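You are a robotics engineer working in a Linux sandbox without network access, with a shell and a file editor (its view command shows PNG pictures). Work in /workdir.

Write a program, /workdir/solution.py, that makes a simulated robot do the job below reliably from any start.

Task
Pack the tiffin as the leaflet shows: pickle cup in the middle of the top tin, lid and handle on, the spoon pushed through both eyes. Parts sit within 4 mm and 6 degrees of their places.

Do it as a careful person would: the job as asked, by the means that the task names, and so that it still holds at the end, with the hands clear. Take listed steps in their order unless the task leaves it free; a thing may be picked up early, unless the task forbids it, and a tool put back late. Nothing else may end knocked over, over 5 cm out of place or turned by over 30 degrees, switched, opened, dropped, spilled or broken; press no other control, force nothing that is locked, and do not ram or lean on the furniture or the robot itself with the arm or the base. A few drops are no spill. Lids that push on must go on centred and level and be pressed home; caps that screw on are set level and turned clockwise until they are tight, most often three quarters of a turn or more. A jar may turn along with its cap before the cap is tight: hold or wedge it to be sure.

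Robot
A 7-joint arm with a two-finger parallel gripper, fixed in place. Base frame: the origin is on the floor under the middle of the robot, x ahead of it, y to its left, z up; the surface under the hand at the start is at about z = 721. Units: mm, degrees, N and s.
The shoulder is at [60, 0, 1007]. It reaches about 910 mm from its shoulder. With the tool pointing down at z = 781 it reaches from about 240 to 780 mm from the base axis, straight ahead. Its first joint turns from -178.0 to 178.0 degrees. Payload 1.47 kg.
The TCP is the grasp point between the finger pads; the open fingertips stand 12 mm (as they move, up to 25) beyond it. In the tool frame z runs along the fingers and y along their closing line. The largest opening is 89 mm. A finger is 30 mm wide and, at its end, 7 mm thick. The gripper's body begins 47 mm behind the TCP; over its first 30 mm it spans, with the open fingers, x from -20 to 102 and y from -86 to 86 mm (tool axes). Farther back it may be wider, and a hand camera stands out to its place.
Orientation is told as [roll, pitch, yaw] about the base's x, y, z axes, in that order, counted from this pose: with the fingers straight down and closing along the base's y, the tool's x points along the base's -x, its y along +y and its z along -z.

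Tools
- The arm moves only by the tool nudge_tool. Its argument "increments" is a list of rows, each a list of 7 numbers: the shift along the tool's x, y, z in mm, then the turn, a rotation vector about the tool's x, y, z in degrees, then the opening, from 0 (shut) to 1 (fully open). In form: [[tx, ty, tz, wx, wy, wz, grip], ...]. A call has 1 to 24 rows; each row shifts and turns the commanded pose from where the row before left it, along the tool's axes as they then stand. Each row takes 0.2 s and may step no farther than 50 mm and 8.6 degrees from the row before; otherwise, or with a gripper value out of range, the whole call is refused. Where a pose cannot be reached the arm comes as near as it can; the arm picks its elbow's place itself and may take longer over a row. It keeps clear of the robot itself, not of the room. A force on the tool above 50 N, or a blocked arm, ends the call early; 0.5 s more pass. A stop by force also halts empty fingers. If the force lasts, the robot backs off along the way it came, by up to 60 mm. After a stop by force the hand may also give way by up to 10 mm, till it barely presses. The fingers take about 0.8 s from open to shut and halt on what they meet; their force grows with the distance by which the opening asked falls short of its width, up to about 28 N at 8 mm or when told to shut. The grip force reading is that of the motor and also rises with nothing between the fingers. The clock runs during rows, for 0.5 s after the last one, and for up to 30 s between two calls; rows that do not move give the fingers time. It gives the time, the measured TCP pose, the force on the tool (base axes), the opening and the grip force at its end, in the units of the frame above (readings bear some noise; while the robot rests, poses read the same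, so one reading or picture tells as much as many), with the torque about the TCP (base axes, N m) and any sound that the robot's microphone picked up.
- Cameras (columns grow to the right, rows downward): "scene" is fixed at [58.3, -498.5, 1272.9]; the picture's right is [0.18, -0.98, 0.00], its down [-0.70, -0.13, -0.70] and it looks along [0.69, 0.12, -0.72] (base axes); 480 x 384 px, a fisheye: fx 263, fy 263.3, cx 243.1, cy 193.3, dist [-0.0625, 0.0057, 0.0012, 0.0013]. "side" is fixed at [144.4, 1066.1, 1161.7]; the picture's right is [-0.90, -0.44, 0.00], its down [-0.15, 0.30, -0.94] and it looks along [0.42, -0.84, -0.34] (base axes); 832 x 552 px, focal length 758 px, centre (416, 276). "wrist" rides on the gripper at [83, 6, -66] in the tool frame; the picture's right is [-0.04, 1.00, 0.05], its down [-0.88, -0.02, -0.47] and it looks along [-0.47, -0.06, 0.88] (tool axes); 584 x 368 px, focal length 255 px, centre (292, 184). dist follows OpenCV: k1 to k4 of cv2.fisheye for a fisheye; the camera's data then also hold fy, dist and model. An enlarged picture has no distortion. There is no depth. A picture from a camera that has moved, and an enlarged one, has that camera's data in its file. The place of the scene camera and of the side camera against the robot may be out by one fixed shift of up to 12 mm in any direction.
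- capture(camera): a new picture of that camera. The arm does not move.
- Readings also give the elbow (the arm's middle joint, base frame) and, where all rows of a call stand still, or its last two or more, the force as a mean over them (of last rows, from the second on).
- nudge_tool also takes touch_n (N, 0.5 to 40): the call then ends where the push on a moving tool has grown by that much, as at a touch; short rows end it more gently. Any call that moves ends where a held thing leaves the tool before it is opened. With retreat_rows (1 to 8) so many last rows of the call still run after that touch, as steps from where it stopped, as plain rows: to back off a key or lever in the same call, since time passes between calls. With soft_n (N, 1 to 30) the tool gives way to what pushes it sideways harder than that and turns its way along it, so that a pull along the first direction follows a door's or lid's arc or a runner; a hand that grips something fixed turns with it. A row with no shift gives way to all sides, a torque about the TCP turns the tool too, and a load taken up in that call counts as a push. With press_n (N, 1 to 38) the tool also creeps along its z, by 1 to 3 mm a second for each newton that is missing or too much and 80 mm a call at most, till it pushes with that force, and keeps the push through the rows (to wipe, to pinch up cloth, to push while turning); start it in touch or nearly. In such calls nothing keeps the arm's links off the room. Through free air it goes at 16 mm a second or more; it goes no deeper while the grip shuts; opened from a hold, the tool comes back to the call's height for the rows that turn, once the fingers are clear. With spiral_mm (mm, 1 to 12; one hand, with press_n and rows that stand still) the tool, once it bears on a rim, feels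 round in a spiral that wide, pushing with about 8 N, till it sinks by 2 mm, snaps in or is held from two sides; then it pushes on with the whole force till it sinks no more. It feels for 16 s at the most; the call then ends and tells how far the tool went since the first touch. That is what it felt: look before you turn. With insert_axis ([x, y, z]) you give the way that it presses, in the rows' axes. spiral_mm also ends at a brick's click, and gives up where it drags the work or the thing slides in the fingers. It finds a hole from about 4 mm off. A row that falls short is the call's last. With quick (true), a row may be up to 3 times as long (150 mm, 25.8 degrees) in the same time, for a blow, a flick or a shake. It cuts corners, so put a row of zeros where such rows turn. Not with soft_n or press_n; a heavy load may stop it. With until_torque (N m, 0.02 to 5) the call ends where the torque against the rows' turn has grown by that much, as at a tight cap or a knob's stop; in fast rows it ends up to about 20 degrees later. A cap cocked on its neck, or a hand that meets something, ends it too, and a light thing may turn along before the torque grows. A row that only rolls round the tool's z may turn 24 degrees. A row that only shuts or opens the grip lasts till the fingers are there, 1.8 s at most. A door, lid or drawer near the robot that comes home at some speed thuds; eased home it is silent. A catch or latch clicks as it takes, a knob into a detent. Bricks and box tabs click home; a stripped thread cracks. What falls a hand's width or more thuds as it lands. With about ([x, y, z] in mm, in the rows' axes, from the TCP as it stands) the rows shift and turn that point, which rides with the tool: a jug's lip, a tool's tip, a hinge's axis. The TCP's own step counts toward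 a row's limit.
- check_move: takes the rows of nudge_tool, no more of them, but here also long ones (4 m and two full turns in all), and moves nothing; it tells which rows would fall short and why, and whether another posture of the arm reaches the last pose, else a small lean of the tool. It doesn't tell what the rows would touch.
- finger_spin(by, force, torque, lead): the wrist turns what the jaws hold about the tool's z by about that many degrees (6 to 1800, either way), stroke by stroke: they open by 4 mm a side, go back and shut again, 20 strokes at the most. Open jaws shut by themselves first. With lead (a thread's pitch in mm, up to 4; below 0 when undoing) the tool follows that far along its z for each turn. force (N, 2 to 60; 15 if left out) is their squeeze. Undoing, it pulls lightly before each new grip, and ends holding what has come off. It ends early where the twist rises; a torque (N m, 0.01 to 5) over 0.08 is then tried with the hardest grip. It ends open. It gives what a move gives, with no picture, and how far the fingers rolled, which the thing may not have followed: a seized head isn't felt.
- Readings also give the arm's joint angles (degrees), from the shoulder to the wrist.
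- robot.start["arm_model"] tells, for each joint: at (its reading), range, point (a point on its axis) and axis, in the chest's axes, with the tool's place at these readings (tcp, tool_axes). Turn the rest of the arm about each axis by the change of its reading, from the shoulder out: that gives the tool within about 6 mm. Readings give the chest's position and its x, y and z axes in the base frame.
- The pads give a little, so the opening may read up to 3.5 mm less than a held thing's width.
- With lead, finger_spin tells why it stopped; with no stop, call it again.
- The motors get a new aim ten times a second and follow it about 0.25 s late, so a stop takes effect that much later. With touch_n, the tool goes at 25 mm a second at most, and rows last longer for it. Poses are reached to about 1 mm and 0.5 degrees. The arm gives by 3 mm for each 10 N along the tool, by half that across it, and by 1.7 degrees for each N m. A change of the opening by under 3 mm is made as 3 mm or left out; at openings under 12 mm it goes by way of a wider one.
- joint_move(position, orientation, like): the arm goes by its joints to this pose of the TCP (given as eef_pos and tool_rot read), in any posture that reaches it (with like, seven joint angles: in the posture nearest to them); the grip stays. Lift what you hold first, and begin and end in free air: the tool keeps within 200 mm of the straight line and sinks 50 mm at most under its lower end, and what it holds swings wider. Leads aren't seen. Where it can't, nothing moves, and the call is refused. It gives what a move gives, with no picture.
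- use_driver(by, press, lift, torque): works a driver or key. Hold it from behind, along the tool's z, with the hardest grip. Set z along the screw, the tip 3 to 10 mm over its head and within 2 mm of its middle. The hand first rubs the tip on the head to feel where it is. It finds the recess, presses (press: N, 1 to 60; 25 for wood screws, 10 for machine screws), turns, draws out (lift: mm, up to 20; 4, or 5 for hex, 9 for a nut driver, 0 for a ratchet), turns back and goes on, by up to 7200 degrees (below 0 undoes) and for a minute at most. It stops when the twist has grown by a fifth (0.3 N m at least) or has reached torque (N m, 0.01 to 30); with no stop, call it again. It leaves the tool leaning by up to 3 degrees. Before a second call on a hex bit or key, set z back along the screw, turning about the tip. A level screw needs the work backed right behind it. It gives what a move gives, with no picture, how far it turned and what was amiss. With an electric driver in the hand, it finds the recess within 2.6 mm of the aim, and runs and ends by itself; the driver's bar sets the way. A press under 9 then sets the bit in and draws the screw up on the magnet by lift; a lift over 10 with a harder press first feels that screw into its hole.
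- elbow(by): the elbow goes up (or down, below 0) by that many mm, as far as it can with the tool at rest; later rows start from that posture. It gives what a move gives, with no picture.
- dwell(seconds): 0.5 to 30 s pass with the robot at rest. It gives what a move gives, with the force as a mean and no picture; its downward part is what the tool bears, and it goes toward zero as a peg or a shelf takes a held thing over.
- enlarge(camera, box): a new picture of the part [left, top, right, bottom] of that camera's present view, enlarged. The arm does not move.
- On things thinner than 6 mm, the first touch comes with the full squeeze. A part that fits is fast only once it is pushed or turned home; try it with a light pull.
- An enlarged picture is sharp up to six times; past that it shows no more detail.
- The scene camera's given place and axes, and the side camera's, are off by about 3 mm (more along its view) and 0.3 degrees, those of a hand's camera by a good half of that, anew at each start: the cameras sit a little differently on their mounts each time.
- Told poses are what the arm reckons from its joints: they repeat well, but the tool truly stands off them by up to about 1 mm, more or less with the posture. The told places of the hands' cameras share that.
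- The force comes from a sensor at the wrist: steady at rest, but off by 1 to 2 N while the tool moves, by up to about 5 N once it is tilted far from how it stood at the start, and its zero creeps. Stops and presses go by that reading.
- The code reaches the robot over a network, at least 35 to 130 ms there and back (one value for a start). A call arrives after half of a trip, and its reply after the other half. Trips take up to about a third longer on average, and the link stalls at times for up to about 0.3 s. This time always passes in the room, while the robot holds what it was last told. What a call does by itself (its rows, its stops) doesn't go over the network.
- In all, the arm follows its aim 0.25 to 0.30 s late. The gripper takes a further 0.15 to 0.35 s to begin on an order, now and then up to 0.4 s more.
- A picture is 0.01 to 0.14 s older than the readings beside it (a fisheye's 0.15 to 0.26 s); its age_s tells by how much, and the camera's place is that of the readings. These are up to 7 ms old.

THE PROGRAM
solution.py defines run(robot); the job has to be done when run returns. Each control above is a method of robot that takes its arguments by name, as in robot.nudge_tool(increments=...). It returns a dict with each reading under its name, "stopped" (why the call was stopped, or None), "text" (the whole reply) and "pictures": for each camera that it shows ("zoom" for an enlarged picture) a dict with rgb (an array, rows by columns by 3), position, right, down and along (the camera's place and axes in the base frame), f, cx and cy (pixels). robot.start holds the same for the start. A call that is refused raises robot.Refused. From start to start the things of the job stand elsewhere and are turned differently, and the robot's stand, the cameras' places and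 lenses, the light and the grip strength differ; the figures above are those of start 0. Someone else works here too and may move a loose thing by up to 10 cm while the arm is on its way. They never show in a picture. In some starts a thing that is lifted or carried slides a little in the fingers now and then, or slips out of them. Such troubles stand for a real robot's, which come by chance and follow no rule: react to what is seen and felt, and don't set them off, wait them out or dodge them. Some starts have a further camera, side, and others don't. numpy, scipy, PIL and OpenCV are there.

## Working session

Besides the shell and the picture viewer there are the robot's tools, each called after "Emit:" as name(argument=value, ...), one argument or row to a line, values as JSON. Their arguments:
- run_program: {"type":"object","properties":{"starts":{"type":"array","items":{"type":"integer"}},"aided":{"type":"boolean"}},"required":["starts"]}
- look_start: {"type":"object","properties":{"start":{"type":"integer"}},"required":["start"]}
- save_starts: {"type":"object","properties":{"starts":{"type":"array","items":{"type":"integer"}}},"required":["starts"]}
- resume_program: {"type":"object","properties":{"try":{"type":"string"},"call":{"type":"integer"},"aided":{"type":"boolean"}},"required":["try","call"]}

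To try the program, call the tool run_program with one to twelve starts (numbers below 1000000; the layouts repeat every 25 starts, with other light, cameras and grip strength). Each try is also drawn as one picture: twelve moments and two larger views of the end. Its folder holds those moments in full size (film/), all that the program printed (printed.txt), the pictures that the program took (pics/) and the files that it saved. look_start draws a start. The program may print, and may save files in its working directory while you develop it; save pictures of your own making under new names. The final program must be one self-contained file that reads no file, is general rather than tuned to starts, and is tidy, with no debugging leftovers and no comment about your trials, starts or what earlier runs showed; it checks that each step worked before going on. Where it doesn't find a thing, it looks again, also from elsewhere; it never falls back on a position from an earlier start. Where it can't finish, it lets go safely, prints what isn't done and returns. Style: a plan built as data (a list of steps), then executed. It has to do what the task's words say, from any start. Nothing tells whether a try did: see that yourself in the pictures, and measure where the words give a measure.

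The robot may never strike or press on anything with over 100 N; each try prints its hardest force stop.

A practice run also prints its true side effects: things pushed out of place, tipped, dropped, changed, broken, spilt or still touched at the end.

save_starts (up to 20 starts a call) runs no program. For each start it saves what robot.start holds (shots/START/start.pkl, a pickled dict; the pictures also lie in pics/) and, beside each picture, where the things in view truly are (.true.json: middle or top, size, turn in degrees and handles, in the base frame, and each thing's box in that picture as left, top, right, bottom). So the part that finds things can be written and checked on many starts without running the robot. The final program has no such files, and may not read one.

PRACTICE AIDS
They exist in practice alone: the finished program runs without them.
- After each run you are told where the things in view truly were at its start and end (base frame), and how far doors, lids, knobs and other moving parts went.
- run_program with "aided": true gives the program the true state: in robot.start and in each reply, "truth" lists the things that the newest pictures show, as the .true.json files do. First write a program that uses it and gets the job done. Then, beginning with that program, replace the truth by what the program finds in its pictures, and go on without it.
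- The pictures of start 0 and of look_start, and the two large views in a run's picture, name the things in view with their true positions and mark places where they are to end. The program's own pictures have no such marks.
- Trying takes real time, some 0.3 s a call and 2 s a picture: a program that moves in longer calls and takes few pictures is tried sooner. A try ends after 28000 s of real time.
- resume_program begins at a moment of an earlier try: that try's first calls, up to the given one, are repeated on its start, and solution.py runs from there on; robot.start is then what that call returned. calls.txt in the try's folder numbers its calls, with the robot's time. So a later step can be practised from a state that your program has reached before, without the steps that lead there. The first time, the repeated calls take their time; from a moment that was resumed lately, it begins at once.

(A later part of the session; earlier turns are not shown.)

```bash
        middle = carry(pose, self.world.shape(name).flat[:, :3].mean(0))
        left = unit(start[:3, 1] * [1, 1, 0])
        ahead = np.cross(UP, left) * (30 + 0.7 * (start[2, 3] - middle[2]) * start[2, 0])
        for side in (-1, 1):
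            hand = shift(*(middle - ahead + 60 * side * left - start[:3, 3])[:2]) @ start
            self.arm.line(within_reach(shift(z=Terrain(self.world.clutter).lift(self.outline(hand))) @ hand))
            views += self.close_ups(name, pose)
        self.arm.line(start)
        return views

    def track(self, name, views):
        """Update a thing's pose from pictures. False if it has been moved; then it is sought."""
        world, shape = self.world, self.world.shape(name)
        before = world.poses[name]
        pose, share = refit(name, shape, before, views, world.solids(views[-1].hand, name))
        log_fit('  track', self, name, pose, share, views, difference(before, pose))
        if share > shape.proof:
            world.poses[name] = pose
            return True
        self.seek(name, before[:3, 3])
        return False

    def glance(self):
        """Check that the things in plain view are still in their places."""
        world, views = self.world, self.camera.quarters()
        for name, pose in list(world.poses.items()):
            shape, solids = world.shape(name), world.solids(self.arm.pose, name)
            if np.any([view.shows(carry(pose, shape.flat[:, :3]), solids) for view in views], 0).mean() > 0.8:
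                share = refit(name, shape, pose, views, solids)[1]
                log('    glance', name, share)
                if share < 0.7 * shape.proof:
                    self.seek(name, pose[:3, 3])
                    return length((world.poses[name] - pose)[:3, 3]) < 5
        return True

    def check_hold(self):
        """See how the thing sits in the fingers now."""
        world, name = self.world, self.world.held
        shape, pose = SHAPES[name], self.arm.pose @ world.hold
        views, solids = self.close_ups(name, pose), world.solids(self.arm.pose, name)
        fits = [fit(shape, pose, views, [3, 3, 3, 3, 3, 3 if shape.period else 0], reach, solids) for reach in (3, 9)]
        turned, share = max(fits, key=lambda result: result[1])
        log_fit('  hold6', self, name, turned, share, views, difference(pose, turned))
        if length(difference(pose, turned)[3:]) < 2 and name != "spoon":
            start = shift(*carry(turned, shape.flat[:, :3].mean(0)) - carry(pose, shape.flat[:, :3].mean(0))) @ pose
            turned, share = fit(shape, start, views, [3, 3, 3, 0, 0, 0], 2, solids)
            log_fit('  hold3', self, name, turned, share, [], difference(pose, turned))
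        if share < 0.7 * shape.proof:
            raise Trouble(f"the {name} is not to be seen in the hand")
        world.hold = inverse(self.arm.pose) @ turned

    # -------------------------------- taking and leaving

    def pick(self, name, grips, half_turns=(0, 180), later=lambda hand: 0.0):
        """Take a thing up; later tells what a hand pose in the thing's axes will cost afterwards."""
        arm, world = self.arm, self.world
        for _ in range(4):
            terrain, options = Terrain(world.heights(but=name)), []
            for grip, half_turn in product(grips, half_turns):
                for local in (grip.hand(lean, half_turn) for lean in grip.leans):
                    extra = later(local) + 2 * grips.index(grip)
                    for spin in turns_of(name):
                        hand = world.poses[name] @ spin @ local
                        repeats = sum(length((hand - other)[:3, 3]) < 12 for other in self.failed)
                        options.append((terrain.cost(hand, grip.gape) + extra + 25 * repeats, grip, spin @ local))
            cost, grip, local = cheapest(options)
            log('pick', name, 'cost', cost, grip.point, to_polar(world.poses[name] @ local), stretch_of(world.poses[name] @ local))
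            self.travel(world.poses[name] @ local)
            arm.jaws(grip.gape)
            hover = arm.aim
            if not self.glance() or arm.aim is not hover:
                continue
            views = self.from_both_sides(name) if name == "spoon" else self.close_ups(name, world.poses[name])
            if not self.track(name, views):
                continue
            clear = shift(z=SHAPES[name].top - grip.point[2] + 18)
            if arm.feel(within_reach(clear @ world.poses[name] @ local), 3, careful=0) is not None:
                self.failed.append(world.poses[name] @ local)
                raise Trouble(f"something is in the way to the {name}")
            if self.track(name, self.close_ups(name, world.poses[name])):
                return self.take(name, grip, world.poses[name] @ local)
        raise Trouble(f"the {name} does not stay in one place")

    def take(self, name, grip, hand):
        arm, world = self.arm, self.world
        self.failed.append(hand)
        arm.line(within_reach(shift(z=arm.aim[2, 3] - hand[2, 3]) @ hand))
        if arm.feel(hand, 1.2) is not None:
            arm.line(shift(z=0.4) @ arm.pose)
        log('  take: short by', arm.pose[2, 3] - hand[2, 3])
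        if arm.pose[2, 3] - hand[2, 3] > grip.short:
            raise Trouble(f"the fingers do not get down beside the {name}")
        arm.jaws(grip.squeeze)
        log('  take: opening', arm.opening, arm.reply['grasp_force'])
        if abs(arm.opening - grip.width) > 2.7:
            arm.jaws(grip.gape)
            raise Trouble(f"the fingers did not close on the {name}")
        self.failed.pop()
        world.held, world.hold = name, inverse(arm.pose) @ world.poses[name]
        self.grip = grip
        arm.line(within_reach(shift(z=20) @ arm.aim), step=5)
        self.check_hold()

    def lower(self, goal, limit=3.0):
        """Bring the held thing down by feel; gives how far over goal it came to bear."""
        hand = goal @ inverse(self.world.hold)
        self.arm.line(shift(z=self.arm.aim[2, 3] - hand[2, 3]) @ hand, step=5)
        push = self.arm.feel(shift(z=-7) @ hand, limit, careful=14)
        log('  lower', push, difference(goal, self.arm.pose @ self.world.hold))
        return (self.arm.pose @ self.world.hold)[2, 3] - goal[2, 3]

    def release(self):
        arm, world = self.arm, self.world
        arm.line(shift(z=max(0.0, arm.pose[2, 3] - arm.aim[2, 3] - 0.8)) @ arm.aim)
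        world.poses[world.held] = arm.pose @ world.hold
        world.held = None
        arm.jaws(self.grip.width + 12)
        arm.line(within_reach(shift(z=25) @ arm.aim), step=6)

    def free_places(self, name):
        """Poses for the held thing on the table, the barest places first, with what they cost."""
        world = self.world
        middle, span = world.area.mean(0), np.ptp(world.area, axis=0).max() / 2 + 60
        rows, columns = (np.flatnonzero(abs(MAP_AXIS - m) < span) for m in middle)
        edges = edge_field(self.overview, MAP_AXIS[rows], MAP_AXIS[columns], world.table, False)
        busy = np.ones_like(world.clutter)
        busy[np.ix_(rows, columns)] = np.hypot(*edges).T
        table = np.zeros(busy.shape, np.uint8)
        cv2.fillConvexPoly(table, cv2.convexHull(np.c_[cells_of(world.area)[::-1]].astype(np.int32)), 1)
        busy[(table == 0) | (world.heights() > 0)] = 3
        busy = widened(busy, 12) + 0.3 * widened(busy, 35)
        places = []
        for x, y in product(MAP_AXIS[rows[::8]], MAP_AXIS[columns[::8]]):
            for angle in np.arange(0, SHAPES[name].period or 1, 30):
                pose = shift(x, y, world.table) @ turn(z=angle) @ (SPOON_FLAT if name == "spoon" else np.eye(4))
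                foot = carry(pose, np.vstack([SHAPES[name].flat[::4, :3] * share for share in (1, 0.5)]))
                places.append((40 * float(busy[cells_of(foot)].max()), pose))
        log_busy(busy)
        return sorted(places, key=lambda place: place[0])

    def put_aside(self, later=lambda pose: 0.0):
        """Set the held thing down on a bare place; later tells what a pose of it will cost afterwards."""
        world, name = self.world, self.world.held
        terrain, options = Terrain(world.heights()), []
        for cost, pose in self.free_places(name):
            cost += 0.03 * abs(length((pose[:3, 3] - SHOULDER)[:2]) - 480)
            if options and cost > min(option[0] for option in options) - 2:
                continue
            cost += later(pose)
            options += [(cost + terrain.cost(pose @ spin @ inverse(world.hold), self.grip.gape), pose @ spin)
                        for spin in turns_of(name)]
        cost, pose = cheapest(options)
        log('put aside', name, cost, pose[:3, 3], len(options))
        self.travel(pose @ inverse(world.hold))
        self.check_hold()
        if self.lower(pose, 2.0) > 7:
            raise Trouble(f"the place for the {name} is not free")
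        self.release()
        world.poses[name] = pose

    # -------------------------------- packing

    def seats(self, step, hold, terrain):
        """The poses in the frame that a thing so held may be given, with what they cost."""
        options = []
        for spin in turns_of(step.thing):
            local = shift(z=step.height) @ spin
            hand = self.world.poses["frame"] @ local @ inverse(hold)
            entry = strain(shift(z=POST_TOP + 6 - step.height) @ hand)
            options.append((terrain.cost(hand, GRIPS[step.thing].gape) + 0.3 * entry, local))
        return options

    def stack(self, step):
        """Take a thing and seat it in the frame."""
        arm, world, name = self.arm, self.world, step.thing

        def seating(hold):
            return min(cost for cost, _ in self.seats(step, hold, terrain))

        for regrip in (True, False):
            terrain = Terrain(world.heights(but=name))
            if not world.held:
                self.pick(name, [GRIPS[name]], later=lambda hand: min(seating(inverse(hand)), 1.5 * CRAMPED))
            log('  seating', seating(world.hold))
            if regrip and seating(world.hold) > CRAMPED:
                self.put_aside()
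        for _ in range(3):
            _, local = cheapest(self.seats(step, world.hold, Terrain(world.heights())))
            self.travel(world.poses["frame"] @ local @ inverse(world.hold))
            if self.locate_frame(self.from_both_sides("frame")):
                break
        else:
            raise Trouble("the frame does not stay in one place")
        self.seat(world.poses["frame"] @ local, step)
        self.release()
        self.confirm(step)

    def locate_frame(self, views):
        if not self.track("frame", views):
            return False
        if "lid" in self.world.packed:      # from here on it is the posts that things have to meet
            world = self.world
            posts = Shape(POSTS, world.shape("frame").solids, (), POSTS, 180)
            pose, share = refit("frame", posts, world.poses["frame"], views, world.solids(views[-1].hand, "frame"), 2)
            log_fit('  posts', self, 'frame', pose, share, [], difference(world.poses["frame"], pose))
            world.poses["frame"] = pose
        return True

    def seat(self, goal, step):
        """Lower the held thing past the tips of the posts and on into its place."""
        arm, world = self.arm, self.world
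        arm.line(shift(z=POST_TOP + 6 - step.height) @ goal @ inverse(world.hold), step=8)
        for wiggle in WIGGLES:
            self.check_hold()
            gap = self.lower(shift(*world.poses["frame"][:3, :3] @ wiggle) @ goal)
            if step.press and gap < 5:
                gap = self.press(goal)
            if gap < 2.3:
                return
            arm.line(shift(z=4) @ arm.pose, step=3)
        raise Trouble(f"the {step.thing} does not go into its place")

    def press(self, goal):
        """Push the held lid straight down till it is home; gives how far over goal it ends."""
        arm = self.arm
        zero, start, heights = arm.rest(), arm.pose[2, 3], []
        for _ in range(24):
            force = (arm.rest(shift(z=-1.5) @ arm.aim) - zero)[2]
            heights.append(arm.pose[2, 3])
            log('    press', force, start - heights[-1])
            home = len(heights) > 3 and start - heights[-1] > 1.8 and heights[-4] - heights[-1] < 0.4
            if force > 34 or home and force > 14:
                break
        arm.line(shift(z=arm.pose[2, 3] - arm.aim[2, 3] - 1) @ arm.aim, step=3)
        self.check_hold()
        return (arm.pose @ self.world.hold)[2, 3] - goal[2, 3]

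    def confirm(self, step):
        """See that a thing that was let go sits in its place."""
        world, name, shape = self.world, step.thing, SHAPES[step.thing]
        self.rise()
        views = self.from_both_sides("frame")
        solids = world.solids(self.arm.pose, name)
        pose, share = fit(shape, world.poses[name], views, [3, 3, 3, 2, 2, 2 if shape.period else 0], 4, solids)
        local = inverse(world.poses["frame"]) @ pose
        log_fit('confirm', self, name, pose, share, views, np.r_[local[:3, 3] - step.height * UP, tilt_of(local)])
        if share < 0.8 * shape.proof:
            raise Trouble(f"the {name} is not to be seen in the frame")
        world.poses[name] = pose
        if length(local[:2, 3]) > 3.2 or abs(local[2, 3] - step.height) > 2.3 or tilt_of(local) > 4:
            raise Trouble(f"the {name} does not sit right")
        world.packed[name] = shift(z=step.height)
        del world.poses[name]

E
cat > src/g_spoon.py <<'E'
    # -------------------------------- the spoon

    def take_spoon(self):
        """Get the spoon by its shoulder. Its rest is in the fingers' way there, so it is laid flat first."""
        world = self.world
        if not self.spoon_is_clear:
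            self.overview = self.overlook(np.r_[world.area.mean(0), world.table])
            self.pick("spoon", SPOON_LIFTS)
            terrain = Terrain(world.heights())
            self.put_aside(lambda pose: terrain.cost(pose @ SPOON_GRIP.hand(SPOON_GRIP.leans[0]), SPOON_GRIP.gape))
        self.spoon_is_clear = False
        self.pick("spoon", [SPOON_GRIP], half_turns=(0,))

    def thread(self, step):
        """Push the spoon through both eyes."""
        arm, world = self.arm, self.world
        if not world.held:
            self.take_spoon()
        terrain, options = Terrain(world.heights(but="frame")), []
        for spin in turns_of("frame"):
            local = spin @ shift(-POST_X - 1.5, 0, step.height)
            hands = [world.poses["frame"] @ local @ shift(x) @ inverse(world.hold) for x in (-BLADE - 12, -70, 0)]
            options.append((max(terrain.cost(hand, SPOON_GRIP.gape) for hand in hands), local))
        cost, local = cheapest(options)
        log('thread', [o[0] for o in options])
        self.travel(shift(z=30) @ self.above(world.poses["frame"] @ local @ inverse(world.hold)))
        if not self.locate_frame(self.from_both_sides("frame")):
            raise Trouble("the frame has been moved")
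        home = world.poses["frame"] @ local
        arm.line(within_reach(shift(*-home[:3, 0] * (BLADE + 12)) @ arm.aim))
        self.check_hold()
        self.slide_in(home)
        self.push_home(home)

    def slide_in(self, home):
        arm, world = self.arm, self.world

        def hand(x, y=0.0, z=0.0):
            return home @ shift(x, y, z) @ inverse(world.hold)

        if arm.feel(hand(-BLADE - 12, z=22), 2.5, careful=0) is not None:
            raise Trouble("something is in the hand's way beside the frame")
        self.check_hold()
        arm.line(hand(-BLADE + 9, z=22), step=8)
        on_post = POST_TOP + BLADE_THICKNESS - (home - world.poses["frame"])[2, 3]
        push = arm.feel(hand(-BLADE + 9, z=on_post - 6), 0.4, careful=30, stride=0.8)
        log('  probe', push, difference(hand(-BLADE + 9, z=on_post) @ world.hold, arm.pose @ world.hold))
        arm.line(hand(-BLADE + 9, z=22), step=8)
        arm.line(hand(-BLADE - 12, z=22), step=8)
        arm.line(hand(-BLADE - 12), step=8)
        for x, stride in ((-BLADE + 12, 1.5), (-26, 4.0), (-11, 1.5)):
            push = arm.feel(hand(x), 0.9, careful=200, stride=stride)
            log('  slide', x, push, difference(home, arm.pose @ world.hold))
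            if push is not None:
                raise Trouble("the spoon is stuck")

    def push_home(self, home):
        arm, world = self.arm, self.world
        hand = home @ inverse(world.hold)
        world.poses["spoon"], world.held = home, None
        arm.line(shift(z=-1.5) @ arm.aim)
        arm.jaws(40)
        behind = shift(*-75 * home[:3, 0] - 4 * UP) @ hand
        arm.line(shift(*-12 * home[:3, 0]) @ behind, step=10)
        arm.jaws(0)
        push = arm.feel(shift(*12 * home[:3, 0]) @ behind, 0.8, careful=200)
        log('  push', push, difference(behind, arm.pose))
        arm.line(shift(*-12 * home[:3, 0]) @ behind, step=10)
        self.rise()


E
cat > src/h_plan.py <<'E'
# ---------------------------------------------------------------- the plan


@dataclass(frozen=True)
class Step:
    text: str
    skill: object
    thing: str = ""
    height: float = 0.0     # where the thing's origin ends, over the table
    press: bool = False


PLAN = [
    Step("find the parts", Packer.survey),
    Step("green tin into the frame", Packer.stack, "green tin", 4),
    Step("red tin onto the green one", Packer.stack, "red tin", 46),
    Step("blue tin onto the red one", Packer.stack, "blue tin", 88),
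    Step("pickle cup into the middle of the blue tin", Packer.stack, "cup", 100),
    Step("lid on, pressed home", Packer.stack, "lid", 130, press=True),
    Step("handle over both posts", Packer.stack, "handle", 157),
    Step("spoon through both eyes", Packer.thread, "spoon", EYE_Z + BLADE_THICKNESS / 2),
]
ATTEMPTS = 3


def run(robot):
    packer = Packer(robot)
    for number, step in enumerate(PLAN):
        for _ in range(ATTEMPTS):
            try:
                log('STEP', step.text)
                step.skill(packer, step)
                break
            except (Trouble, robot.Refused) as trouble:
                log('TROUBLE', trouble)
                print(f"{step.text}: {trouble}")
                if 'left the tool' in str(trouble) or step.thing == 'spoon' and packer.world.held: return
        else:
            print("Not done: " + "; ".join(step.text for step in PLAN[number:]))
            return
E
sed -i 's/^BAR_Z, BLADE = 50.0, 126.5/BAR_Z, BLADE, BLADE_THICKNESS = 50.0, 126.5, 2.5/' src/c_shapes.py
python3 - <<'E'
s=open('/workdir/src/c_shapes.py').read()
s=s.replace('''to take it as seen
''','''to take it as seen

    @property
    def top(self):
        return max(solid[solid[:, 2].argmax(), 3] for solid in self.solids)
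''')
open('/workdir/src/c_shapes.py','w').write(s)
s=open('/workdir/src/f_skills.py').read()
s=s.replace('''did not work

''','''did not work
        self.grip = None        # the grip on what is held
        self.overview = []      # the latest pictures of the whole table
        self.spoon_is_clear = False

''',1).replace("        views = sum(stations, [])\n","        views = self.overview = sum(stations, [])\n")
open('/workdir/src/f_skills.py','w').write(s)
E
cat > dev/log.py <<'E'


import pickle, time, traceback
np.set_printoptions(precision=2,suppress=True,linewidth=200)
NAME={'green tin':'green tiffin tin','red tin':'red tiffin tin','blue tin':'blue tiffin tin','lid':'tiffin lid','frame':'tiffin frame','cup':'pickle cup','handle':'tiffin handle','spoon':'locking spoon'}
TR={}; ST=dict(calls=0,t=0,n=0); LOG=open('log.txt','w')
def log(*a):
    print(f"[{ST['calls']} {ST['t']:.0f}s]",*[round(float(v),2) if isinstance(v,(float,np.floating)) else v for v in a],file=LOG,flush=True)
def true_pose(n):
    t=TR[NAME[n]]
    if n=='spoon': return shift(*t['centre'])@turn(z=t['yaw']+180)@turn(y=-t['tilt'])@shift(-34.5,0,2.6)
    return shift(*t['centre'])@shift(z=-t['size'][2]/2)@turn(z=t['yaw'])
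def err(n,p):
    if NAME[n] not in TR: return ''
    q=true_pose(n); return f"err {(p-q)[:3,3].round(1)} {wrap(heading(p[:3,0])-heading(q[:3,0]),SHAPES[n].period or .001):.1f} tilt {TR[NAME[n]]['tilt']}"
def log_world(P):
    for n,p in P.world.poses.items(): log('  found',n,p[:3,3],err(n,p))
    h=P.world.heights()[400:840,280:840]; im=cv2.applyColorMap(((h-P.world.table)/300*255).clip(0,255).astype(np.uint8),cv2.COLORMAP_TURBO); im[h==0]=0; cv2.imwrite('map.png',im[::-1,::-1])
def log_busy(b): cv2.imwrite('busy.png',(b[400:840,280:840][::-1,::-1]*200).clip(0,255).astype(np.uint8))
def log_fit(tag,P,n,pose,share,views,d):
    ims=[]
    for v in views:
        im=v.rgb[...,::-1].copy(); pr=Probe(P.world.shape(n),inverse(v.pose)@pose,v,1.0,P.world.solids(v.hand,n))
        if len(pr.points):
            for p,h in zip(pr.pixels,pr.hits(GLARE)): cv2.circle(im,tuple(int(x) for x in np.rint(p*16)),18,(0,255,0) if h>.5 else (255,0,255),-1,cv2.LINE_AA,4)
        ims.append(im)
    f=''
    if ims:
        while len(ims)>3 and len(ims)%3: ims.append(ims[0]*0)
        H=max(i.shape[0] for i in ims); W=max(i.shape[1] for i in ims); ims=[cv2.copyMakeBorder(i,0,H-i.shape[0],0,W-i.shape[1],0) for i in ims]
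        ST['n']+=1; f=f"f{ST['n']:02d}.jpg"; cv2.imwrite(f,np.vstack([np.hstack(ims[k:k+3]) for k in range(0,len(ims),3)]))
    log(tag,n,share,d,err(n,pose),f)
class Spy:
    def __init__(s,r): s.r=r; s.start=r.start; s.Refused=r.Refused
    def __getattr__(s,k):
        def call(**kw):
            ST['calls']+=1; r=getattr(s.r,k)(**kw); ST['t']=r.get('time',ST['t']); TR.update({t['name']:t for t in r.get('truth',[])})
            for l in r['text'].split('\n'):
                if 'sound' in l or 'heard' in l: log('SOUND',l)
            return r
        return call
_run=run
def run(robot):
    t0=time.process_time()
    try: _run(Spy(robot))
    except Exception: log('CRASH',traceback.format_exc()); print('CRASH')
    log('END cpu',time.process_time()-t0)
E
cat src/*.py dev/log.py > solution.py; python3 -m pyflakes solution.py 2>/dev/null; python3 -c "import ast;ast.parse(open('solution.py').read())"
```

```text
(no output)
```

Emit:
run_program(
  starts=[0],
  aided=true,
)

```text
start 0: the program ran to its end; ended at 977 s after 754 calls; force stops 0; side effects: tiffin cup is still touched; picture: runs/015_start0/film.png
truly, at the start (base frame, mm): tiffin frame middle [535.0, 332.0, 809.0], turned -90.0 degrees; green tiffin tin middle [496.0, 540.0, 745.0], turned -20.0 degrees; red tiffin tin middle [602.0, 172.0, 745.0], turned -21.0 degrees; blue tiffin tin middle [647.0, 468.0, 745.0], turned -45.0 degrees; pickle cup middle [684.0, 337.0, 734.0], turned 84.0 degrees; tiffin lid middle [383.0, 184.0, 735.0], turned 161.0 degrees; tiffin handle middle [431.0, 429.0, 750.0], turned -94.0 degrees; locking spoon middle [369.0, 407.0, 739.0], turned -92.0 degrees; spoon rest middle [369.0, 395.0, 730.0], turned -92.0 degrees
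truly, at the end (base frame, mm): tiffin frame middle [535.0, 331.0, 809.0], turned -90.0 degrees; green tiffin tin middle [536.0, 331.0, 749.0], turned 10.0 degrees; red tiffin tin middle [537.0, 332.0, 791.0], turned -24.0 degrees; blue tiffin tin middle [537.0, 331.0, 833.0], turned -96.0 degrees; pickle cup middle [541.0, 332.0, 844.0], turned 47.0 degrees; tiffin lid middle [383.0, 184.0, 735.0], turned 161.0 degrees; tiffin handle middle [431.0, 429.0, 750.0], turned -94.0 degrees; locking spoon middle [369.0, 407.0, 739.0], turned -92.0 degrees; spoon rest middle [369.0, 395.0, 730.0], turned -92.0 degrees; leaflet middle [829.0, 365.0, 854.0], turned -98.0 degrees; green pot lid middle [553.0, 672.0, 735.0], turned 28.0 degrees; white pot lid middle [651.0, 674.0, 735.0], turned 26.0 degrees; stirring spoon middle [432.0, 696.0, 787.0], turned -59.0 degrees; stirring spoon middle [409.0, 734.0, 787.0], turned -59.0 degrees; spoon block middle [405.0, 740.0, 739.0], turned -59.0 degrees; green fennel pot middle [571.0, 774.0, 756.0], turned 1.0 degrees
pickle cup into the middle of the blue tin: the cup does not go into its place
pickle cup into the middle of the blue tin: the cup is not to be seen in the hand
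pickle cup into the middle of the blue tin: the cup is not to be seen in the hand
Not done: pickle cup into the middle of the blue tin; lid on, pressed home; handle over both posts; spoon through both eyes
```

```bash
cd /workdir && grep -v -E "search|glance|travel lift 0" $(ls -d runs/*_start0 | tail -1)/log.txt | cut -c1-170
```

```text
[1 0s] STEP find the parts
[84 50s]   camera [-1.87  0.4   4.54 -0.05 -0.03 -0.04] table 720.28
[84 50s]   found blue tin [649.29 468.6  720.28] err [ 2.3  0.6 -0.7] 0.0 tilt 0
[84 50s]   found green tin [498.65 541.   720.28] err [ 2.6  1.  -0.7] -0.0 tilt 0
[84 50s]   found red tin [603.58 172.29 720.28] err [ 1.6  0.3 -0.7] -0.0 tilt 0
[84 50s]   found lid [384.85 184.72 719.68] err [ 1.9  0.7 -1.8] -0.0 tilt 0
[84 50s]   found frame [537.08 332.8  720.31] err [ 2.1  0.8 -0.7] -0.3 tilt 0
[84 50s]   found cup [686.65 337.72 719.95] err [ 2.7  0.7 -1. ] 0.0 tilt 0
[84 50s]   found handle [433.55 429.96 720.04] err [ 2.6  1.  -1. ] -0.2 tilt 0
[84 50s]   found spoon [369.93 373.98 740.11] err [ 2.1  1.5 -1.5] -0.3 tilt 0
[84 50s] STEP green tin into the frame
[84 50s] pick green tin cost 3.98 (0, 47.5, 32) [ 54.86 690.62 777.01  -5.14  -0.     0.  ] 614.86
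[92 89s]   track green tin 0.88 [-1.46  0.16 -0.25  0.    0.    0.  ] err [ 1.2  1.2 -1. ] -0.0 tilt 0 f01.jpg
[96 98s]   track green tin 0.97 [-0.32 -0.23  0.06  0.    0.    0.  ] err [ 0.9  0.9 -0.9] -0.0 tilt 0 f02.jpg
[106 112s]   take: short by 0.38
[107 114s]   take: opening 4.8 27.1
[109 116s]   hold6 green tin 0.97 [ 0.62 -0.73 -0.35  0.24  0.2  -0.  ] err [-0.1  0.8 -1.2] 0.0 tilt 1 f03.jpg
[109 116s]   hold3 green tin 0.98 [ 0.9  -1.22 -0.75  0.    0.    0.  ] err [ 0.2  0.3 -1.6] -0.0 tilt 1 
[109 116s]   seating 3.99
[109 116s]   seating 3.99
[110 120s]   travel lift 117.0
[122 133s]   track frame 0.8 [-0.13  0.56 -0.31  0.    0.    0.48] err [ 1.5  0.7 -1. ] 0.1 tilt 0 f04.jpg
[124 135s]   hold6 green tin 0.84 [ 0.05 -0.69 -0.88 -0.97 -0.08 -0.  ] err [ 1.8 -0.1 -1.5] -0.0 tilt 1 f05.jpg
[124 135s]   hold3 green tin 0.73 [-0.27  0.52  0.07  0.   -0.   -0.  ] err [ 0.9  0.8 -0.6] 0.0 tilt 1 
[136 158s]   lower [-1.   -0.44  6.12] [ 0.2   0.61 -0.31  0.12 -0.19  0.06]
[149 172s] confirm green tin 0.97 [ 0.49 -1.1  -0.33  0.65] err [ 1.6  1.2 -1.3] -0.0 tilt 0 f06.jpg
[149 172s] STEP red tin onto the green one
[149 172s] pick red tin cost 8.24 (0, 47.5, 32) [ 13.2  549.85 777.01  23.2    0.     0.  ] 474.15
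[149 172s]   travel lift 45.98
[158 181s]   track red tin 0.98 [-0.57  0.18 -0.47  0.    0.    0.  ] err [ 1.   0.5 -1.2] -0.0 tilt 0 f07.jpg
[162 191s]   track red tin 0.08 [10.29 -0.43 -0.    0.    0.    0.  ] err [ 90.3 -34.   -1.2] -0.0 tilt 0 f08.jpg
[173 198s] pick red tin cost 7.25 (0, 47.5, 32) [ 27.14 469.76 776.92 -52.86  -0.     0.  ] 394.13
[180 204s]   track red tin 1.0 [-0.97  0.26  0.09  0.    0.    0.  ] err [ 0.9  0.3 -0.7] -0.0 tilt 0 f09.jpg
[184 214s]   track red tin 0.98 [-0.45  0.05 -0.02  0.    0.    0.  ] err [ 0.4  0.3 -0.7] -0.0 tilt 0 f10.jpg
[194 228s]   take: short by -1.29
[195 230s]   take: opening 5.2 27.1
[197 232s]   hold6 red tin 0.99 [ 0.77 -0.59 -0.48  0.09  0.46  0.  ] err [ 0.6  0.5 -0.8] -0.0 tilt 1 f11.jpg
[197 232s]   hold3 red tin 0.98 [ 1.3  -0.89 -0.92 -0.    0.    0.  ] err [ 1.1  0.2 -1.3] 0.0 tilt 1 
[197 232s]   seating 3.9
[197 232s]   seating 3.9
[198 235s]   travel lift 117.0
[210 248s]   track frame 0.75 [-0.03 -0.6  -0.17  0.    0.   -1.04] err [ 2.1  0.6 -1.2] -0.9 tilt 0 f12.jpg
[212 249s]   hold6 red tin 0.93 [-0.63  0.55  0.66  0.12  0.43 -0.  ] err [ 0.3  0.5 -0.5] -0.0 tilt 1 f13.jpg
[212 249s]   hold3 red tin 0.92 [-0.12  0.2   0.22  0.   -0.   -0.  ] err [ 0.8  0.2 -1. ] 0.0 tilt 1 
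[221 267s]   lower [-1.53  0.27  3.17] [ 1.17 -0.52  2.45  0.03 -0.41  0.19]
[223 268s]   hold6 red tin 0.87 [-0.17 -0.22  0.45  0.04 -0.04  0.  ] err [ 0.6  0.5 -1.5] 0.0 tilt 0 f14.jpg
[223 268s]   hold3 red tin 0.87 [-0.2  -0.26  0.43  0.   -0.    0.  ] err [ 0.6  0.5 -1.6] -0.0 tilt 0 
[229 276s]   lower [-1.98 -0.13  2.94] [ 1.18 -0.99  2.66  0.2  -0.03  0.09]
[231 277s]   hold6 red tin 0.9 [0.06 0.52 0.16 0.19 0.05 0.  ] err [ 0.6  1.2 -0.7] 0.0 tilt 1 f15.jpg
[231 277s]   hold3 red tin 0.89 [ 0.23  0.26 -0.02 -0.    0.   -0.  ] err [ 0.7  0.9 -0.9] 0.0 tilt 1 
[237 285s]   lower [-1.16  0.89  3.12] [ 1.12 -0.75  3.41  0.08 -0.12  0.09]
[239 286s]   hold6 red tin 0.8 [-0.39 -1.07 -0.89 -1.44  0.46 -0.  ] err [ 0.  -0.  -2.2] 0.0 tilt 1 f16.jpg
[239 286s]   hold3 red tin 0.82 [-0.1   0.1   0.11 -0.    0.   -0.  ] err [ 0.3  1.2 -1.2] -0.0 tilt 1 
[249 300s]   lower [-0.87 -0.19  4.56] [ 1.73 -1.08  0.24  0.2  -0.04 -0.01]
[262 313s] confirm red tin 0.94 [-0.93 -1.66 -0.12  0.54] err [ 1.8  0.7 -1.3] -0.0 tilt 0 f17.jpg
[262 313s] STEP blue tin onto the red one
[262 313s] pick blue tin cost 8.73 (0, 47.5, 32) [ 39.06 705.95 777.01 -80.94  -0.     0.  ] 630.18
[262 313s]   travel lift 45.91
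[271 321s]   track blue tin 0.98 [-1.33 -0.21  0.2   0.    0.    0.  ] err [ 1.   0.4 -0.5] 0.0 tilt 0 f18.jpg
[275 331s]   track blue tin 0.99 [-0.59  0.19 -0.05  0.    0.    0.  ] err [ 0.4  0.6 -0.6] 0.0 tilt 0 f19.jpg
[285 345s]   take: short by 0.93
[286 347s]   take: opening 5.2 26.8
[288 349s]   hold6 blue tin 0.93 [ 1.31 -1.89 -0.66 -0.3   0.04  0.  ] err [ 0.2  0.6 -0.9] 0.0 tilt 0 f20.jpg
[288 349s]   hold3 blue tin 0.93 [ 1.3  -1.66 -0.67  0.   -0.    0.  ] err [ 0.2  0.8 -0.9] -0.0 tilt 0 
[288 349s]   seating 2.58
[288 349s]   seating 2.58
[289 353s]   travel lift 117.02
[301 366s]   track frame 0.58 [-1.63  0.   -1.71  0.    0.    1.43] err [ 2.1  0.  -2.9] 0.5 tilt 0 f21.jpg
[303 368s]   hold6 blue tin 0.92 [-0.53 -0.38  0.06 -0.34  0.32 -0.  ] err [ 0.6  0.8 -0.8] 0.0 tilt 1 f22.jpg
[303 368s]   hold3 blue tin 0.93 [-0.13 -0.18 -0.26  0.    0.    0.  ] err [ 1.   0.6 -1.1] -0.0 tilt 1 
[314 386s]   lower [-0.68 -0.08  3.82] [0.43 1.05 1.51 0.12 0.19 0.06]
[327 399s] confirm blue tin 0.96 [-0.34 -1.23  1.73  0.46] err [ 1.3 -0.3 -1.1] -0.0 tilt 0 f23.jpg
[327 399s] STEP pickle cup into the middle of the blue tin
[327 399s] pick cup cost 146.87 (0, 0, 8) [ 29.04 710.09 754.07  79.04 -21.6   -4.18] 622.96
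[327 399s]   travel lift 115.61
[336 410s]   track cup 0.91 [-0.79  0.05 -0.11  0.    0.    0.  ] err [ 1.9  0.8 -1.2] 0.0 tilt 0 f24.jpg
[340 422s]   track cup 0.99 [-0.39 -0.09 -0.27  0.    0.    0.  ] err [ 1.5  0.7 -1.4] 0.0 tilt 0 f25.jpg
[350 436s]   take: short by 1.01
[351 438s]   take: opening 39.2 16.4
[353 440s]   hold6 cup 0.97 [ 1.7   1.96  0.35 -0.42 -0.3   0.  ] err [ 0.5  0.2 -1.8] 0.0 tilt 0 f26.jpg
[353 440s]   hold3 cup 0.99 [ 1.52  2.2   0.11  0.    0.   -0.  ] err [ 0.3  0.5 -2. ] 0.0 tilt 0 
[353 440s]   seating 162.65
[353 440s] put aside cup 35.32 [496.25 226.25 720.28] 108
[354 443s]   travel lift 118.26
[358 450s]   hold6 cup 0.97 [ 0.77 -0.1   0.08 -0.17 -0.74 -0.  ] err [ 0.8  1.3 -1.4] 0.0 tilt 0 f27.jpg
[358 450s]   hold3 cup 0.97 [ 0.41  0.06 -0.19 -0.   -0.   -0.  ] err [ 0.5  1.1 -1.7] -0.0 tilt 0 
[371 475s]   lower [-1.38 -0.68  4.83] [ 2.68 -1.07 -0.86  0.1  -0.28 -0.09]
[374 480s] pick cup cost 56.95 (0, 0, 8) [ 27.83 480.28 754.23  17.83  -8.88 -27.61] 308.09
[375 484s]   travel lift 23.3
[384 489s]   track cup 1.0 [ 2.3  -2.06 -0.1   0.    0.    0.  ] err [ 1.2  1.2 -0.8] 0.0 tilt 0 f28.jpg
[388 500s]   track cup 0.97 [-0.52  0.83 -0.41  0.    0.    0.  ] err [ 0.2  1.2 -1.2] 0.0 tilt 0 f29.jpg
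[398 515s]   take: short by -1.02
[399 517s]   take: opening 39.2 16.2
[401 519s]   hold6 cup 0.93 [ 0.78  0.59 -0.2  -0.57 -0.42 -0.  ] err [ 0.2  1.2 -1.7] 0.0 tilt 0 f30.jpg
[401 519s]   hold3 cup 0.93 [ 0.56  0.87 -0.45  0.    0.   -0.  ] err [-0.2  1.2 -2. ] 0.0 tilt 0 
[401 519s]   seating 168.59
[402 522s]   travel lift 29.35
[414 534s]   track frame 0.65 [ 0.01  0.86  2.1   0.    0.   -0.31] err [ 1.2  0.  -0.8] 0.2 tilt 0 f31.jpg
[416 535s]   hold6 cup 0.97 [ 0.32 -0.14  0.21 -0.42 -0.91 -0.  ] err [ 1.3 -0.2 -2. ] -0.0 tilt 0 f32.jpg
[416 535s]   hold3 cup 0.97 [-0.09  0.09 -0.06 -0.    0.   -0.  ] err [ 0.9  0.2 -2.2] 0.0 tilt 0 
[421 545s]   lower [-0.21 -2.59  3.09] [ 4.3   1.74  6.49  0.67 -0.02  0.01]
[423 546s]   hold6 cup 0.97 [ 0.05 -0.23  0.3  -0.32 -0.28  0.  ] err [ 1.3  0.6 -1.9] 0.0 tilt 0 f33.jpg
[423 546s]   hold3 cup 0.96 [-0.08 -0.09  0.26 -0.    0.    0.  ] err [ 1.3  0.8 -1.9] 0.0 tilt 0 
[428 553s]   lower [-1.08 -1.35  4.17] [-0.01  0.86  9.59  0.08  0.06  0.07]
[430 554s]   hold6 cup 0.96 [ 0.32 -0.39 -0.09 -0.44 -0.49 -0.  ] err [ 1.3 -0.2 -2. ] 0.0 tilt 0 f34.jpg
[430 554s]   hold3 cup 0.97 [ 0.09 -0.15 -0.38 -0.   -0.    0.  ] err [ 1.2  0.1 -2.3] 0.0 tilt 0 
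[435 560s]   lower [-0.12 -1.27  2.9 ] [0.36 0.07 7.19 0.23 0.19 0.07]
[437 562s]   hold6 cup 0.96 [-0.11 -0.08  0.3  -0.4  -0.13 -0.  ] err [ 1.   0.5 -1.4] 0.0 tilt 0 f35.jpg
[437 562s]   hold3 cup 0.96 [-0.2   0.1   0.19 -0.   -0.    0.  ] err [ 1.   0.7 -1.5] -0.0 tilt 0 
[442 568s]   lower [-1.16 -1.12  4.41] [-0.03  1.07  8.23  0.84  0.24  0.06]
[444 570s]   hold6 cup 0.97 [ 0.22 -0.18  0.04 -0.45 -0.18 -0.  ] err [ 0.6  0.2 -1.3] 0.0 tilt 0 f36.jpg
[444 570s]   hold3 cup 0.97 [ 0.13  0.05 -0.16 -0.   -0.   -0.  ] err [ 0.6  0.4 -1.5] -0.0 tilt 0 
[448 575s]   lower [-0.9  -1.17  2.93] [-0.18  0.62  8.63  0.27 -0.01  0.06]
[450 576s]   hold6 cup 0.96 [ 0.07 -0.43  0.54 -0.57 -0.31  0.  ] err [ 1.2 -0.4 -1.7] 0.0 tilt 0 f37.jpg
[450 576s]   hold3 cup 0.97 [-0.09 -0.13  0.27 -0.    0.    0.  ] err [ 1.2 -0.1 -2. ] 0.0 tilt 0 
[455 582s]   lower [-1.09 -1.32  4.33] [ 0.17  0.88  8.47  0.67 -0.02  0.11]
[457 584s]   hold6 cup 0.96 [ 0.55 -0.06 -0.1  -0.6  -0.3   0.  ] err [ 1.  -0.3 -1.3] -0.0 tilt 0 f38.jpg
[457 584s]   hold3 cup 0.96 [ 0.4   0.25 -0.38 -0.   -0.    0.  ] err [ 0.9  0.  -1.6] 0.0 tilt 0 
[462 590s]   lower [-1.01 -1.58  4.54] [ 0.27  0.14  8.74  0.3  -0.2   0.16]
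[464 592s]   hold6 cup 0.96 [-0.21 -0.49  0.33 -0.53 -0.07 -0.  ] err [ 0.5  0.3 -2. ] -0.0 tilt 0 f39.jpg
[464 592s]   hold3 cup 0.96 [-0.26 -0.24  0.16 -0.   -0.   -0.  ] err [ 0.5  0.6 -2.2] 0.0 tilt 0 
[469 598s]   lower [-0.61 -1.03  3.2 ] [ 0.33  0.23  9.99  0.38 -0.14  0.16]
[471 599s]   hold6 cup 0.96 [-0.07 -0.06  0.35 -0.66 -0.21 -0.  ] err [ 0.6 -0.1 -2. ] -0.0 tilt 0 f40.jpg
[471 599s]   hold3 cup 0.97 [-0.19  0.27  0.05  0.    0.   -0.  ] err [ 0.6  0.2 -2.3] -0.0 tilt 0 
[477 607s]   lower [-0.28 -2.12  3.84] [ 0.55  0.83  5.62  0.51 -0.14  0.11]
[479 608s]   hold6 cup 0.99 [ 0.55 -0.4   0.01 -0.3  -0.62  0.  ] err [ 1.5  0.5 -1.8] 0.0 tilt 0 f41.jpg
[479 608s]   hold3 cup 0.99 [ 0.27 -0.23 -0.19 -0.   -0.    0.  ] err [ 1.3  0.8 -2. ] 0.0 tilt 0 
[484 615s]   lower [-1.06 -1.47  4.3 ] [ 0.49  1.27  8.08  1.06 -0.03  0.15]
[486 616s]   hold6 cup 0.97 [ 0.09 -0.21  0.73 -0.65  0.1   0.  ] err [ 1.2  0.3 -1.2] 0.0 tilt 1 f42.jpg
[486 616s]   hold3 cup 0.97 [ 0.11  0.07  0.65  0.   -0.    0.  ] err [ 1.3  0.6 -1.2] 0.0 tilt 1 
[491 623s]   lower [ 0.02 -1.33  2.96] [ 0.77  0.76  7.2   0.43 -0.21  0.11]
[493 624s]   hold6 cup 0.96 [ 0.05 -0.14 -0.11 -0.28 -0.29  0.  ] err [ 1.3  0.  -2.1] 0.0 tilt 0 f43.jpg
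[493 624s]   hold3 cup 0.97 [-0.09  0.01 -0.26 -0.   -0.    0.  ] err [ 1.3  0.2 -2.2] 0.0 tilt 0 
[498 631s]   lower [-1.19 -1.8   4.67] [ 0.05  0.94  8.22  0.7  -0.21  0.2 ]
[500 632s]   hold6 cup 0.96 [-0.22 -0.15  0.04 -0.5  -0.32  0.  ] err [ 0.9  0.6 -1.7] -0.0 tilt 0 f44.jpg
[500 632s]   hold3 cup 0.96 [-0.39  0.09 -0.15  0.   -0.   -0.  ] err [ 0.8  0.9 -1.9] -0.0 tilt 0 
[505 639s]   lower [-1.08 -1.38  4.32] [-0.06  0.97  8.98  0.4  -0.01  0.21]
[506 640s] TROUBLE the cup does not go into its place
[506 640s] STEP pickle cup into the middle of the blue tin
[506 640s]   seating 167.87
[506 640s] put aside cup 34.52 [496.25 226.25 720.28] 108
[507 643s]   travel lift 31.88
[511 648s]   hold6 cup 0.93 [ 0.59 -0.58  0.14 -1.18 -0.65  0.  ] err [ 1.9  1.  -0.9] 0.0 tilt 0 f45.jpg
[511 648s]   hold3 cup 0.93 [ 0.27  0.01 -0.37  0.   -0.    0.  ] err [ 1.2  1.  -1.5] -0.0 tilt 0 
[523 672s]   lower [ 0.03 -0.13  2.16] [ 1.75 -0.63 -1.14  0.15  0.13  0.2 ]
[526 676s] pick cup cost 56.95 (0, 0, 8) [ 27.83 480.28 754.23  17.83  -8.88 -27.61] 308.09
[527 680s]   travel lift 24.61
[536 686s]   track cup 1.0 [ 2.34 -1.94 -0.05  0.    0.    0.  ] err [ 1.1  1.3 -0.8] 0.0 tilt 0 f46.jpg
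[540 697s]   track cup 0.98 [-0.53  0.9  -0.46  0.    0.    0.  ] err [ 0.1  1.3 -1.2] 0.0 tilt 0 f47.jpg
[550 711s]   take: short by -1.82
[551 713s]   take: opening 39.2 16.1
[553 715s]   hold6 cup 0.95 [ 0.03  0.11  0.12 -1.21 -0.63  0.  ] err [ 0.9  1.4 -1. ] -0.0 tilt 0 f48.jpg
[553 715s]   hold3 cup 0.95 [-0.27  0.67 -0.2   0.    0.    0.  ] err [ 0.2  1.4 -1.3] 0.0 tilt 0 
[553 715s]   seating 169.8
[554 719s]   travel lift 36.59
[566 730s]   track frame 0.54 [ 0.03  0.03 -0.08  0.    0.    0.16] err [ 1.2  0.  -0.9] 0.4 tilt 0 f49.jpg
[568 732s]   hold6 cup 0.97 [ 0.42 -0.17 -0.02 -0.18 -0.9   0.  ] err [ 1.6  0.2 -1.9] -0.0 tilt 0 f50.jpg
[568 732s]   hold3 cup 0.97 [ 0.02 -0.05 -0.24 -0.   -0.    0.  ] err [ 1.4  0.5 -2.1] 0.0 tilt 0 
[573 742s]   lower [ 0.   -1.58  2.78] [ 3.44  2.17  6.67  0.21  0.06 -0.04]
[575 743s]   hold6 cup 0.96 [ 0.06 -0.04  0.09 -0.38 -0.63 -0.  ] err [ 1.3  0.3 -2. ] -0.0 tilt 0 f51.jpg
[575 743s]   hold3 cup 0.97 [-0.23  0.17 -0.15 -0.    0.   -0.  ] err [ 1.1  0.6 -2.2] 0.0 tilt 0 
[580 749s]   lower [-0.27 -1.39  3.11] [-0.06  0.36  8.18  0.55  0.12 -0.05]
[582 751s]   hold6 cup 1.0 [ 0.29 -0.22  0.27 -0.17 -0.46 -0.  ] err [ 1.2 -0.2 -1.6] -0.0 tilt 0 f52.jpg
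[582 751s]   hold3 cup 0.99 [ 0.08 -0.11  0.05  0.   -0.   -0.  ] err [ 1.   0.  -1.8] -0.0 tilt 0 
[587 757s]   lower [-0.85 -1.77  2.55] [0.53 0.31 5.46 0.15 0.13 0.01]
[589 758s]   hold6 cup 0.97 [-0.33 -0.35  0.15 -0.42 -0.05 -0.  ] err [ 1.1  0.3 -1.9] -0.0 tilt 0 f53.jpg
[589 758s]   hold3 cup 0.97 [-0.37 -0.15 -0.01 -0.    0.   -0.  ] err [ 1.2  0.5 -2.1] -0.0 tilt 0 
[594 764s]   lower [-0.32 -1.55  3.12] [0.7  0.84 7.42 0.38 0.32 0.01]
[596 766s]   hold6 cup 0.99 [ 0.76  0.    0.32 -0.53 -0.4   0.  ] err [ 1.4  0.4 -1.4] 0.0 tilt 0 f54.jpg
[596 766s]   hold3 cup 0.99 [ 0.57  0.27  0.08 -0.    0.    0.  ] err [ 1.4  0.7 -1.6] 0.0 tilt 0 
[602 774s]   lower [ 0.1  -2.88  4.88] [-0.15  1.05  5.71  0.42  0.12 -0.1 ]
[604 775s]   hold6 cup 0.99 [ 0.26 -0.19  0.12 -0.16 -0.49 -0.  ] err [ 0.7  0.3 -1.9] -0.0 tilt 0 f55.jpg
[604 775s]   hold3 cup 0.99 [ 0.05 -0.1  -0.03  0.   -0.   -0.  ] err [ 0.6  0.5 -2.1] -0.0 tilt 0 
[610 783s]   lower [-0.29 -2.24  4.28] [ 0.48  0.45  6.3   0.46 -0.08 -0.1 ]
[612 784s]   hold6 cup 1.0 [ 0.18 -0.27  0.13 -0.2  -0.45 -0.  ] err [ 0.7  0.1 -1.7] 0.0 tilt 0 f56.jpg
[612 784s]   hold3 cup 0.99 [-0.02 -0.16 -0.02  0.    0.   -0.  ] err [ 0.6  0.3 -1.9] -0.0 tilt 0 
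[617 790s]   lower [-0.7  -2.67  4.18] [ 0.13  1.27  7.27  0.36  0.19 -0.14]
[619 792s]   hold6 cup 0.96 [ 0.09  0.04  0.19 -0.34 -0.24 -0.  ] err [ 1.   0.1 -2.2] -0.0 tilt 0 f57.jpg
[619 792s]   hold3 cup 0.96 [-0.03  0.21  0.04 -0.   -0.   -0.  ] err [ 1.   0.3 -2.3] 0.0 tilt 0 
[624 798s]   lower [-1.39 -1.77  4.99] [ 0.05  1.42  9.7   0.78 -0.15 -0.06]
[626 800s]   hold6 cup 0.99 [-0.1  -0.5   0.17 -0.6  -0.13  0.  ] err [ 1.   0.2 -2. ] -0.0 tilt 0 f58.jpg
[626 800s]   hold3 cup 0.99 [-0.18 -0.21 -0.06  0.    0.    0.  ] err [ 1.1  0.5 -2.2] 0.0 tilt 0 
[633 809s]   lower [-0.65 -1.59  3.37] [ 0.73  0.6   3.25  0.34  0.06 -0.1 ]
[635 810s]   hold6 cup 0.0 [ 0.  0.  0.  0. -0.  0.] err [ 0.4 -0.3 -2. ] 0.0 tilt 0 f59.jpg
[635 810s]   hold3 cup 0.0 [ 0.  0.  0.  0. -0.  0.] err [ 0.4 -0.3 -2. ] 0.0 tilt 0 
[635 810s] TROUBLE the cup is not to be seen in the hand
[635 810s] STEP pickle cup into the middle of the blue tin
[635 810s]   seating 169.2
[635 810s] put aside cup 34.51 [496.25 226.25 720.28] 108
[636 813s]   travel lift 61.14
[640 819s]   hold6 cup 0.95 [ 0.14 -0.59  0.69 -1.29 -0.43  0.  ] err [ 1.8  0.7 -1.1] 0.0 tilt 0 f60.jpg
[640 819s]   hold3 cup 0.93 [-0.11  0.05  0.17  0.   -0.    0.  ] err [ 1.2  0.8 -1.6] -0.0 tilt 0 
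[653 844s]   lower [-0.83 -0.93  5.02] [ 1.12 -0.73 -0.79  0.08  0.06 -0.1 ]
[656 849s] pick cup cost 56.95 (0, 0, 8) [ 27.83 480.28 754.23  17.83  -8.88 -27.61] 308.09
[657 853s]   travel lift 24.63
[666 858s]   track cup 1.0 [ 1.85 -1.46 -0.06  0.    0.    0.  ] err [ 1.4  1.1 -0.8] 0.0 tilt 0 f61.jpg
[670 870s]   track cup 0.93 [-0.54  0.8  -0.37  0.    0.    0.  ] err [ 0.5  1.1 -1.1] 0.0 tilt 0 f62.jpg
[680 884s]   take: short by 3.2
[681 886s]   take: opening 39.2 16.3
[683 888s]   hold6 cup 0.95 [ 0.06 -0.59 -0.22 -1.12 -0.48  0.  ] err [ 1.   0.9 -1.6] 0.0 tilt 0 f63.jpg
[683 888s]   hold3 cup 0.95 [-0.17 -0.11 -0.41 -0.    0.    0.  ] err [ 0.5  1.  -1.8] 0.0 tilt 0 
[683 888s]   seating 161.31
[684 891s]   travel lift 59.75
[696 903s]   track frame 0.67 [ 0.52 -2.19  0.02  0.    0.   -2.32] err [ 3.4  0.6 -0.8] -1.9 tilt 0 f64.jpg
[698 905s]   hold6 cup 0.99 [ 0.08  0.16  0.04 -0.14 -1.04 -0.  ] err [ 1.5 -0.7 -2.2] 0.0 tilt 0 f65.jpg
[698 905s]   hold3 cup 0.97 [-0.36  0.26 -0.18 -0.   -0.   -0.  ] err [ 1.2 -0.4 -2.4] 0.0 tilt 0 
[708 922s]   lower [-1.37 -1.49  3.53] [-0.02  1.5   3.84  0.36  0.19  0.28]
[710 923s]   hold6 cup 0.97 [ 0.82 -0.27  0.43 -0.08 -0.31 -0.  ] err [ 1.1 -0.1 -1.5] -0.0 tilt 1 f66.jpg
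[710 923s]   hold3 cup 0.97 [ 0.69 -0.22  0.36  0.   -0.   -0.  ] err [ 1.   0.  -1.5] 0.0 tilt 1 
[719 935s]   lower [-1.32 -1.44  4.35] [0.54 1.65 4.47 0.44 0.26 0.28]
[721 936s]   hold6 cup 0.97 [-0.52 -0.46 -0.34 -0.62 -0.06 -0.  ] err [ 0.8 -0.2 -1.5] -0.0 tilt 1 f67.jpg
[721 936s]   hold3 cup 0.99 [-0.56 -0.17 -0.56  0.   -0.   -0.  ] err [ 1.   0.1 -1.7] -0.0 tilt 1 
[731 950s]   lower [-1.44 -1.54  4.4 ] [0.29 2.16 2.91 0.44 0.26 0.28]
[733 951s]   hold6 cup 0.99 [-0.  0.  0.  0.  0. -0.] err [ 0.4 -0.  -2.6] 0.0 tilt 1 f68.jpg
[733 951s]   hold3 cup 0.97 [ 0.08 -0.    0.21  0.    0.   -0.  ] err [ 0.4 -0.1 -2.4] 0.0 tilt 1 
[741 962s]   lower [-1.6  -1.81  4.38] [ 0.46  1.76  4.44  0.48  0.06 -0.12]
[743 964s]   hold6 cup 0.99 [-0.05 -0.19  0.18 -0.4   0.19 -0.  ] err [ 1.1 -0.4 -2. ] -0.0 tilt 0 f69.jpg
[743 964s]   hold3 cup 0.99 [ 0.03 -0.01  0.11  0.   -0.   -0.  ] err [ 1.2 -0.3 -2.1] 0.0 tilt 0 
[752 975s]   lower [-1.51 -1.85  4.29] [0.4  1.77 3.55 0.31 0.26 0.03]
[754 977s]   hold6 cup 0.98 [-0.18  0.34 -0.11 -0.11  0.18 -0.  ] err [ 0.7  0.4 -1.7] 0.0 tilt 1 f70.jpg
[754 977s]   hold3 cup 0.0 [-0.16  0.44 -0.27 -0.   -0.   -0.  ] err [ 0.8  0.4 -1.8] -0.0 tilt 1 
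[754 977s] TROUBLE the cup is not to be seen in the hand
[754 977s] END cpu 67.35
```

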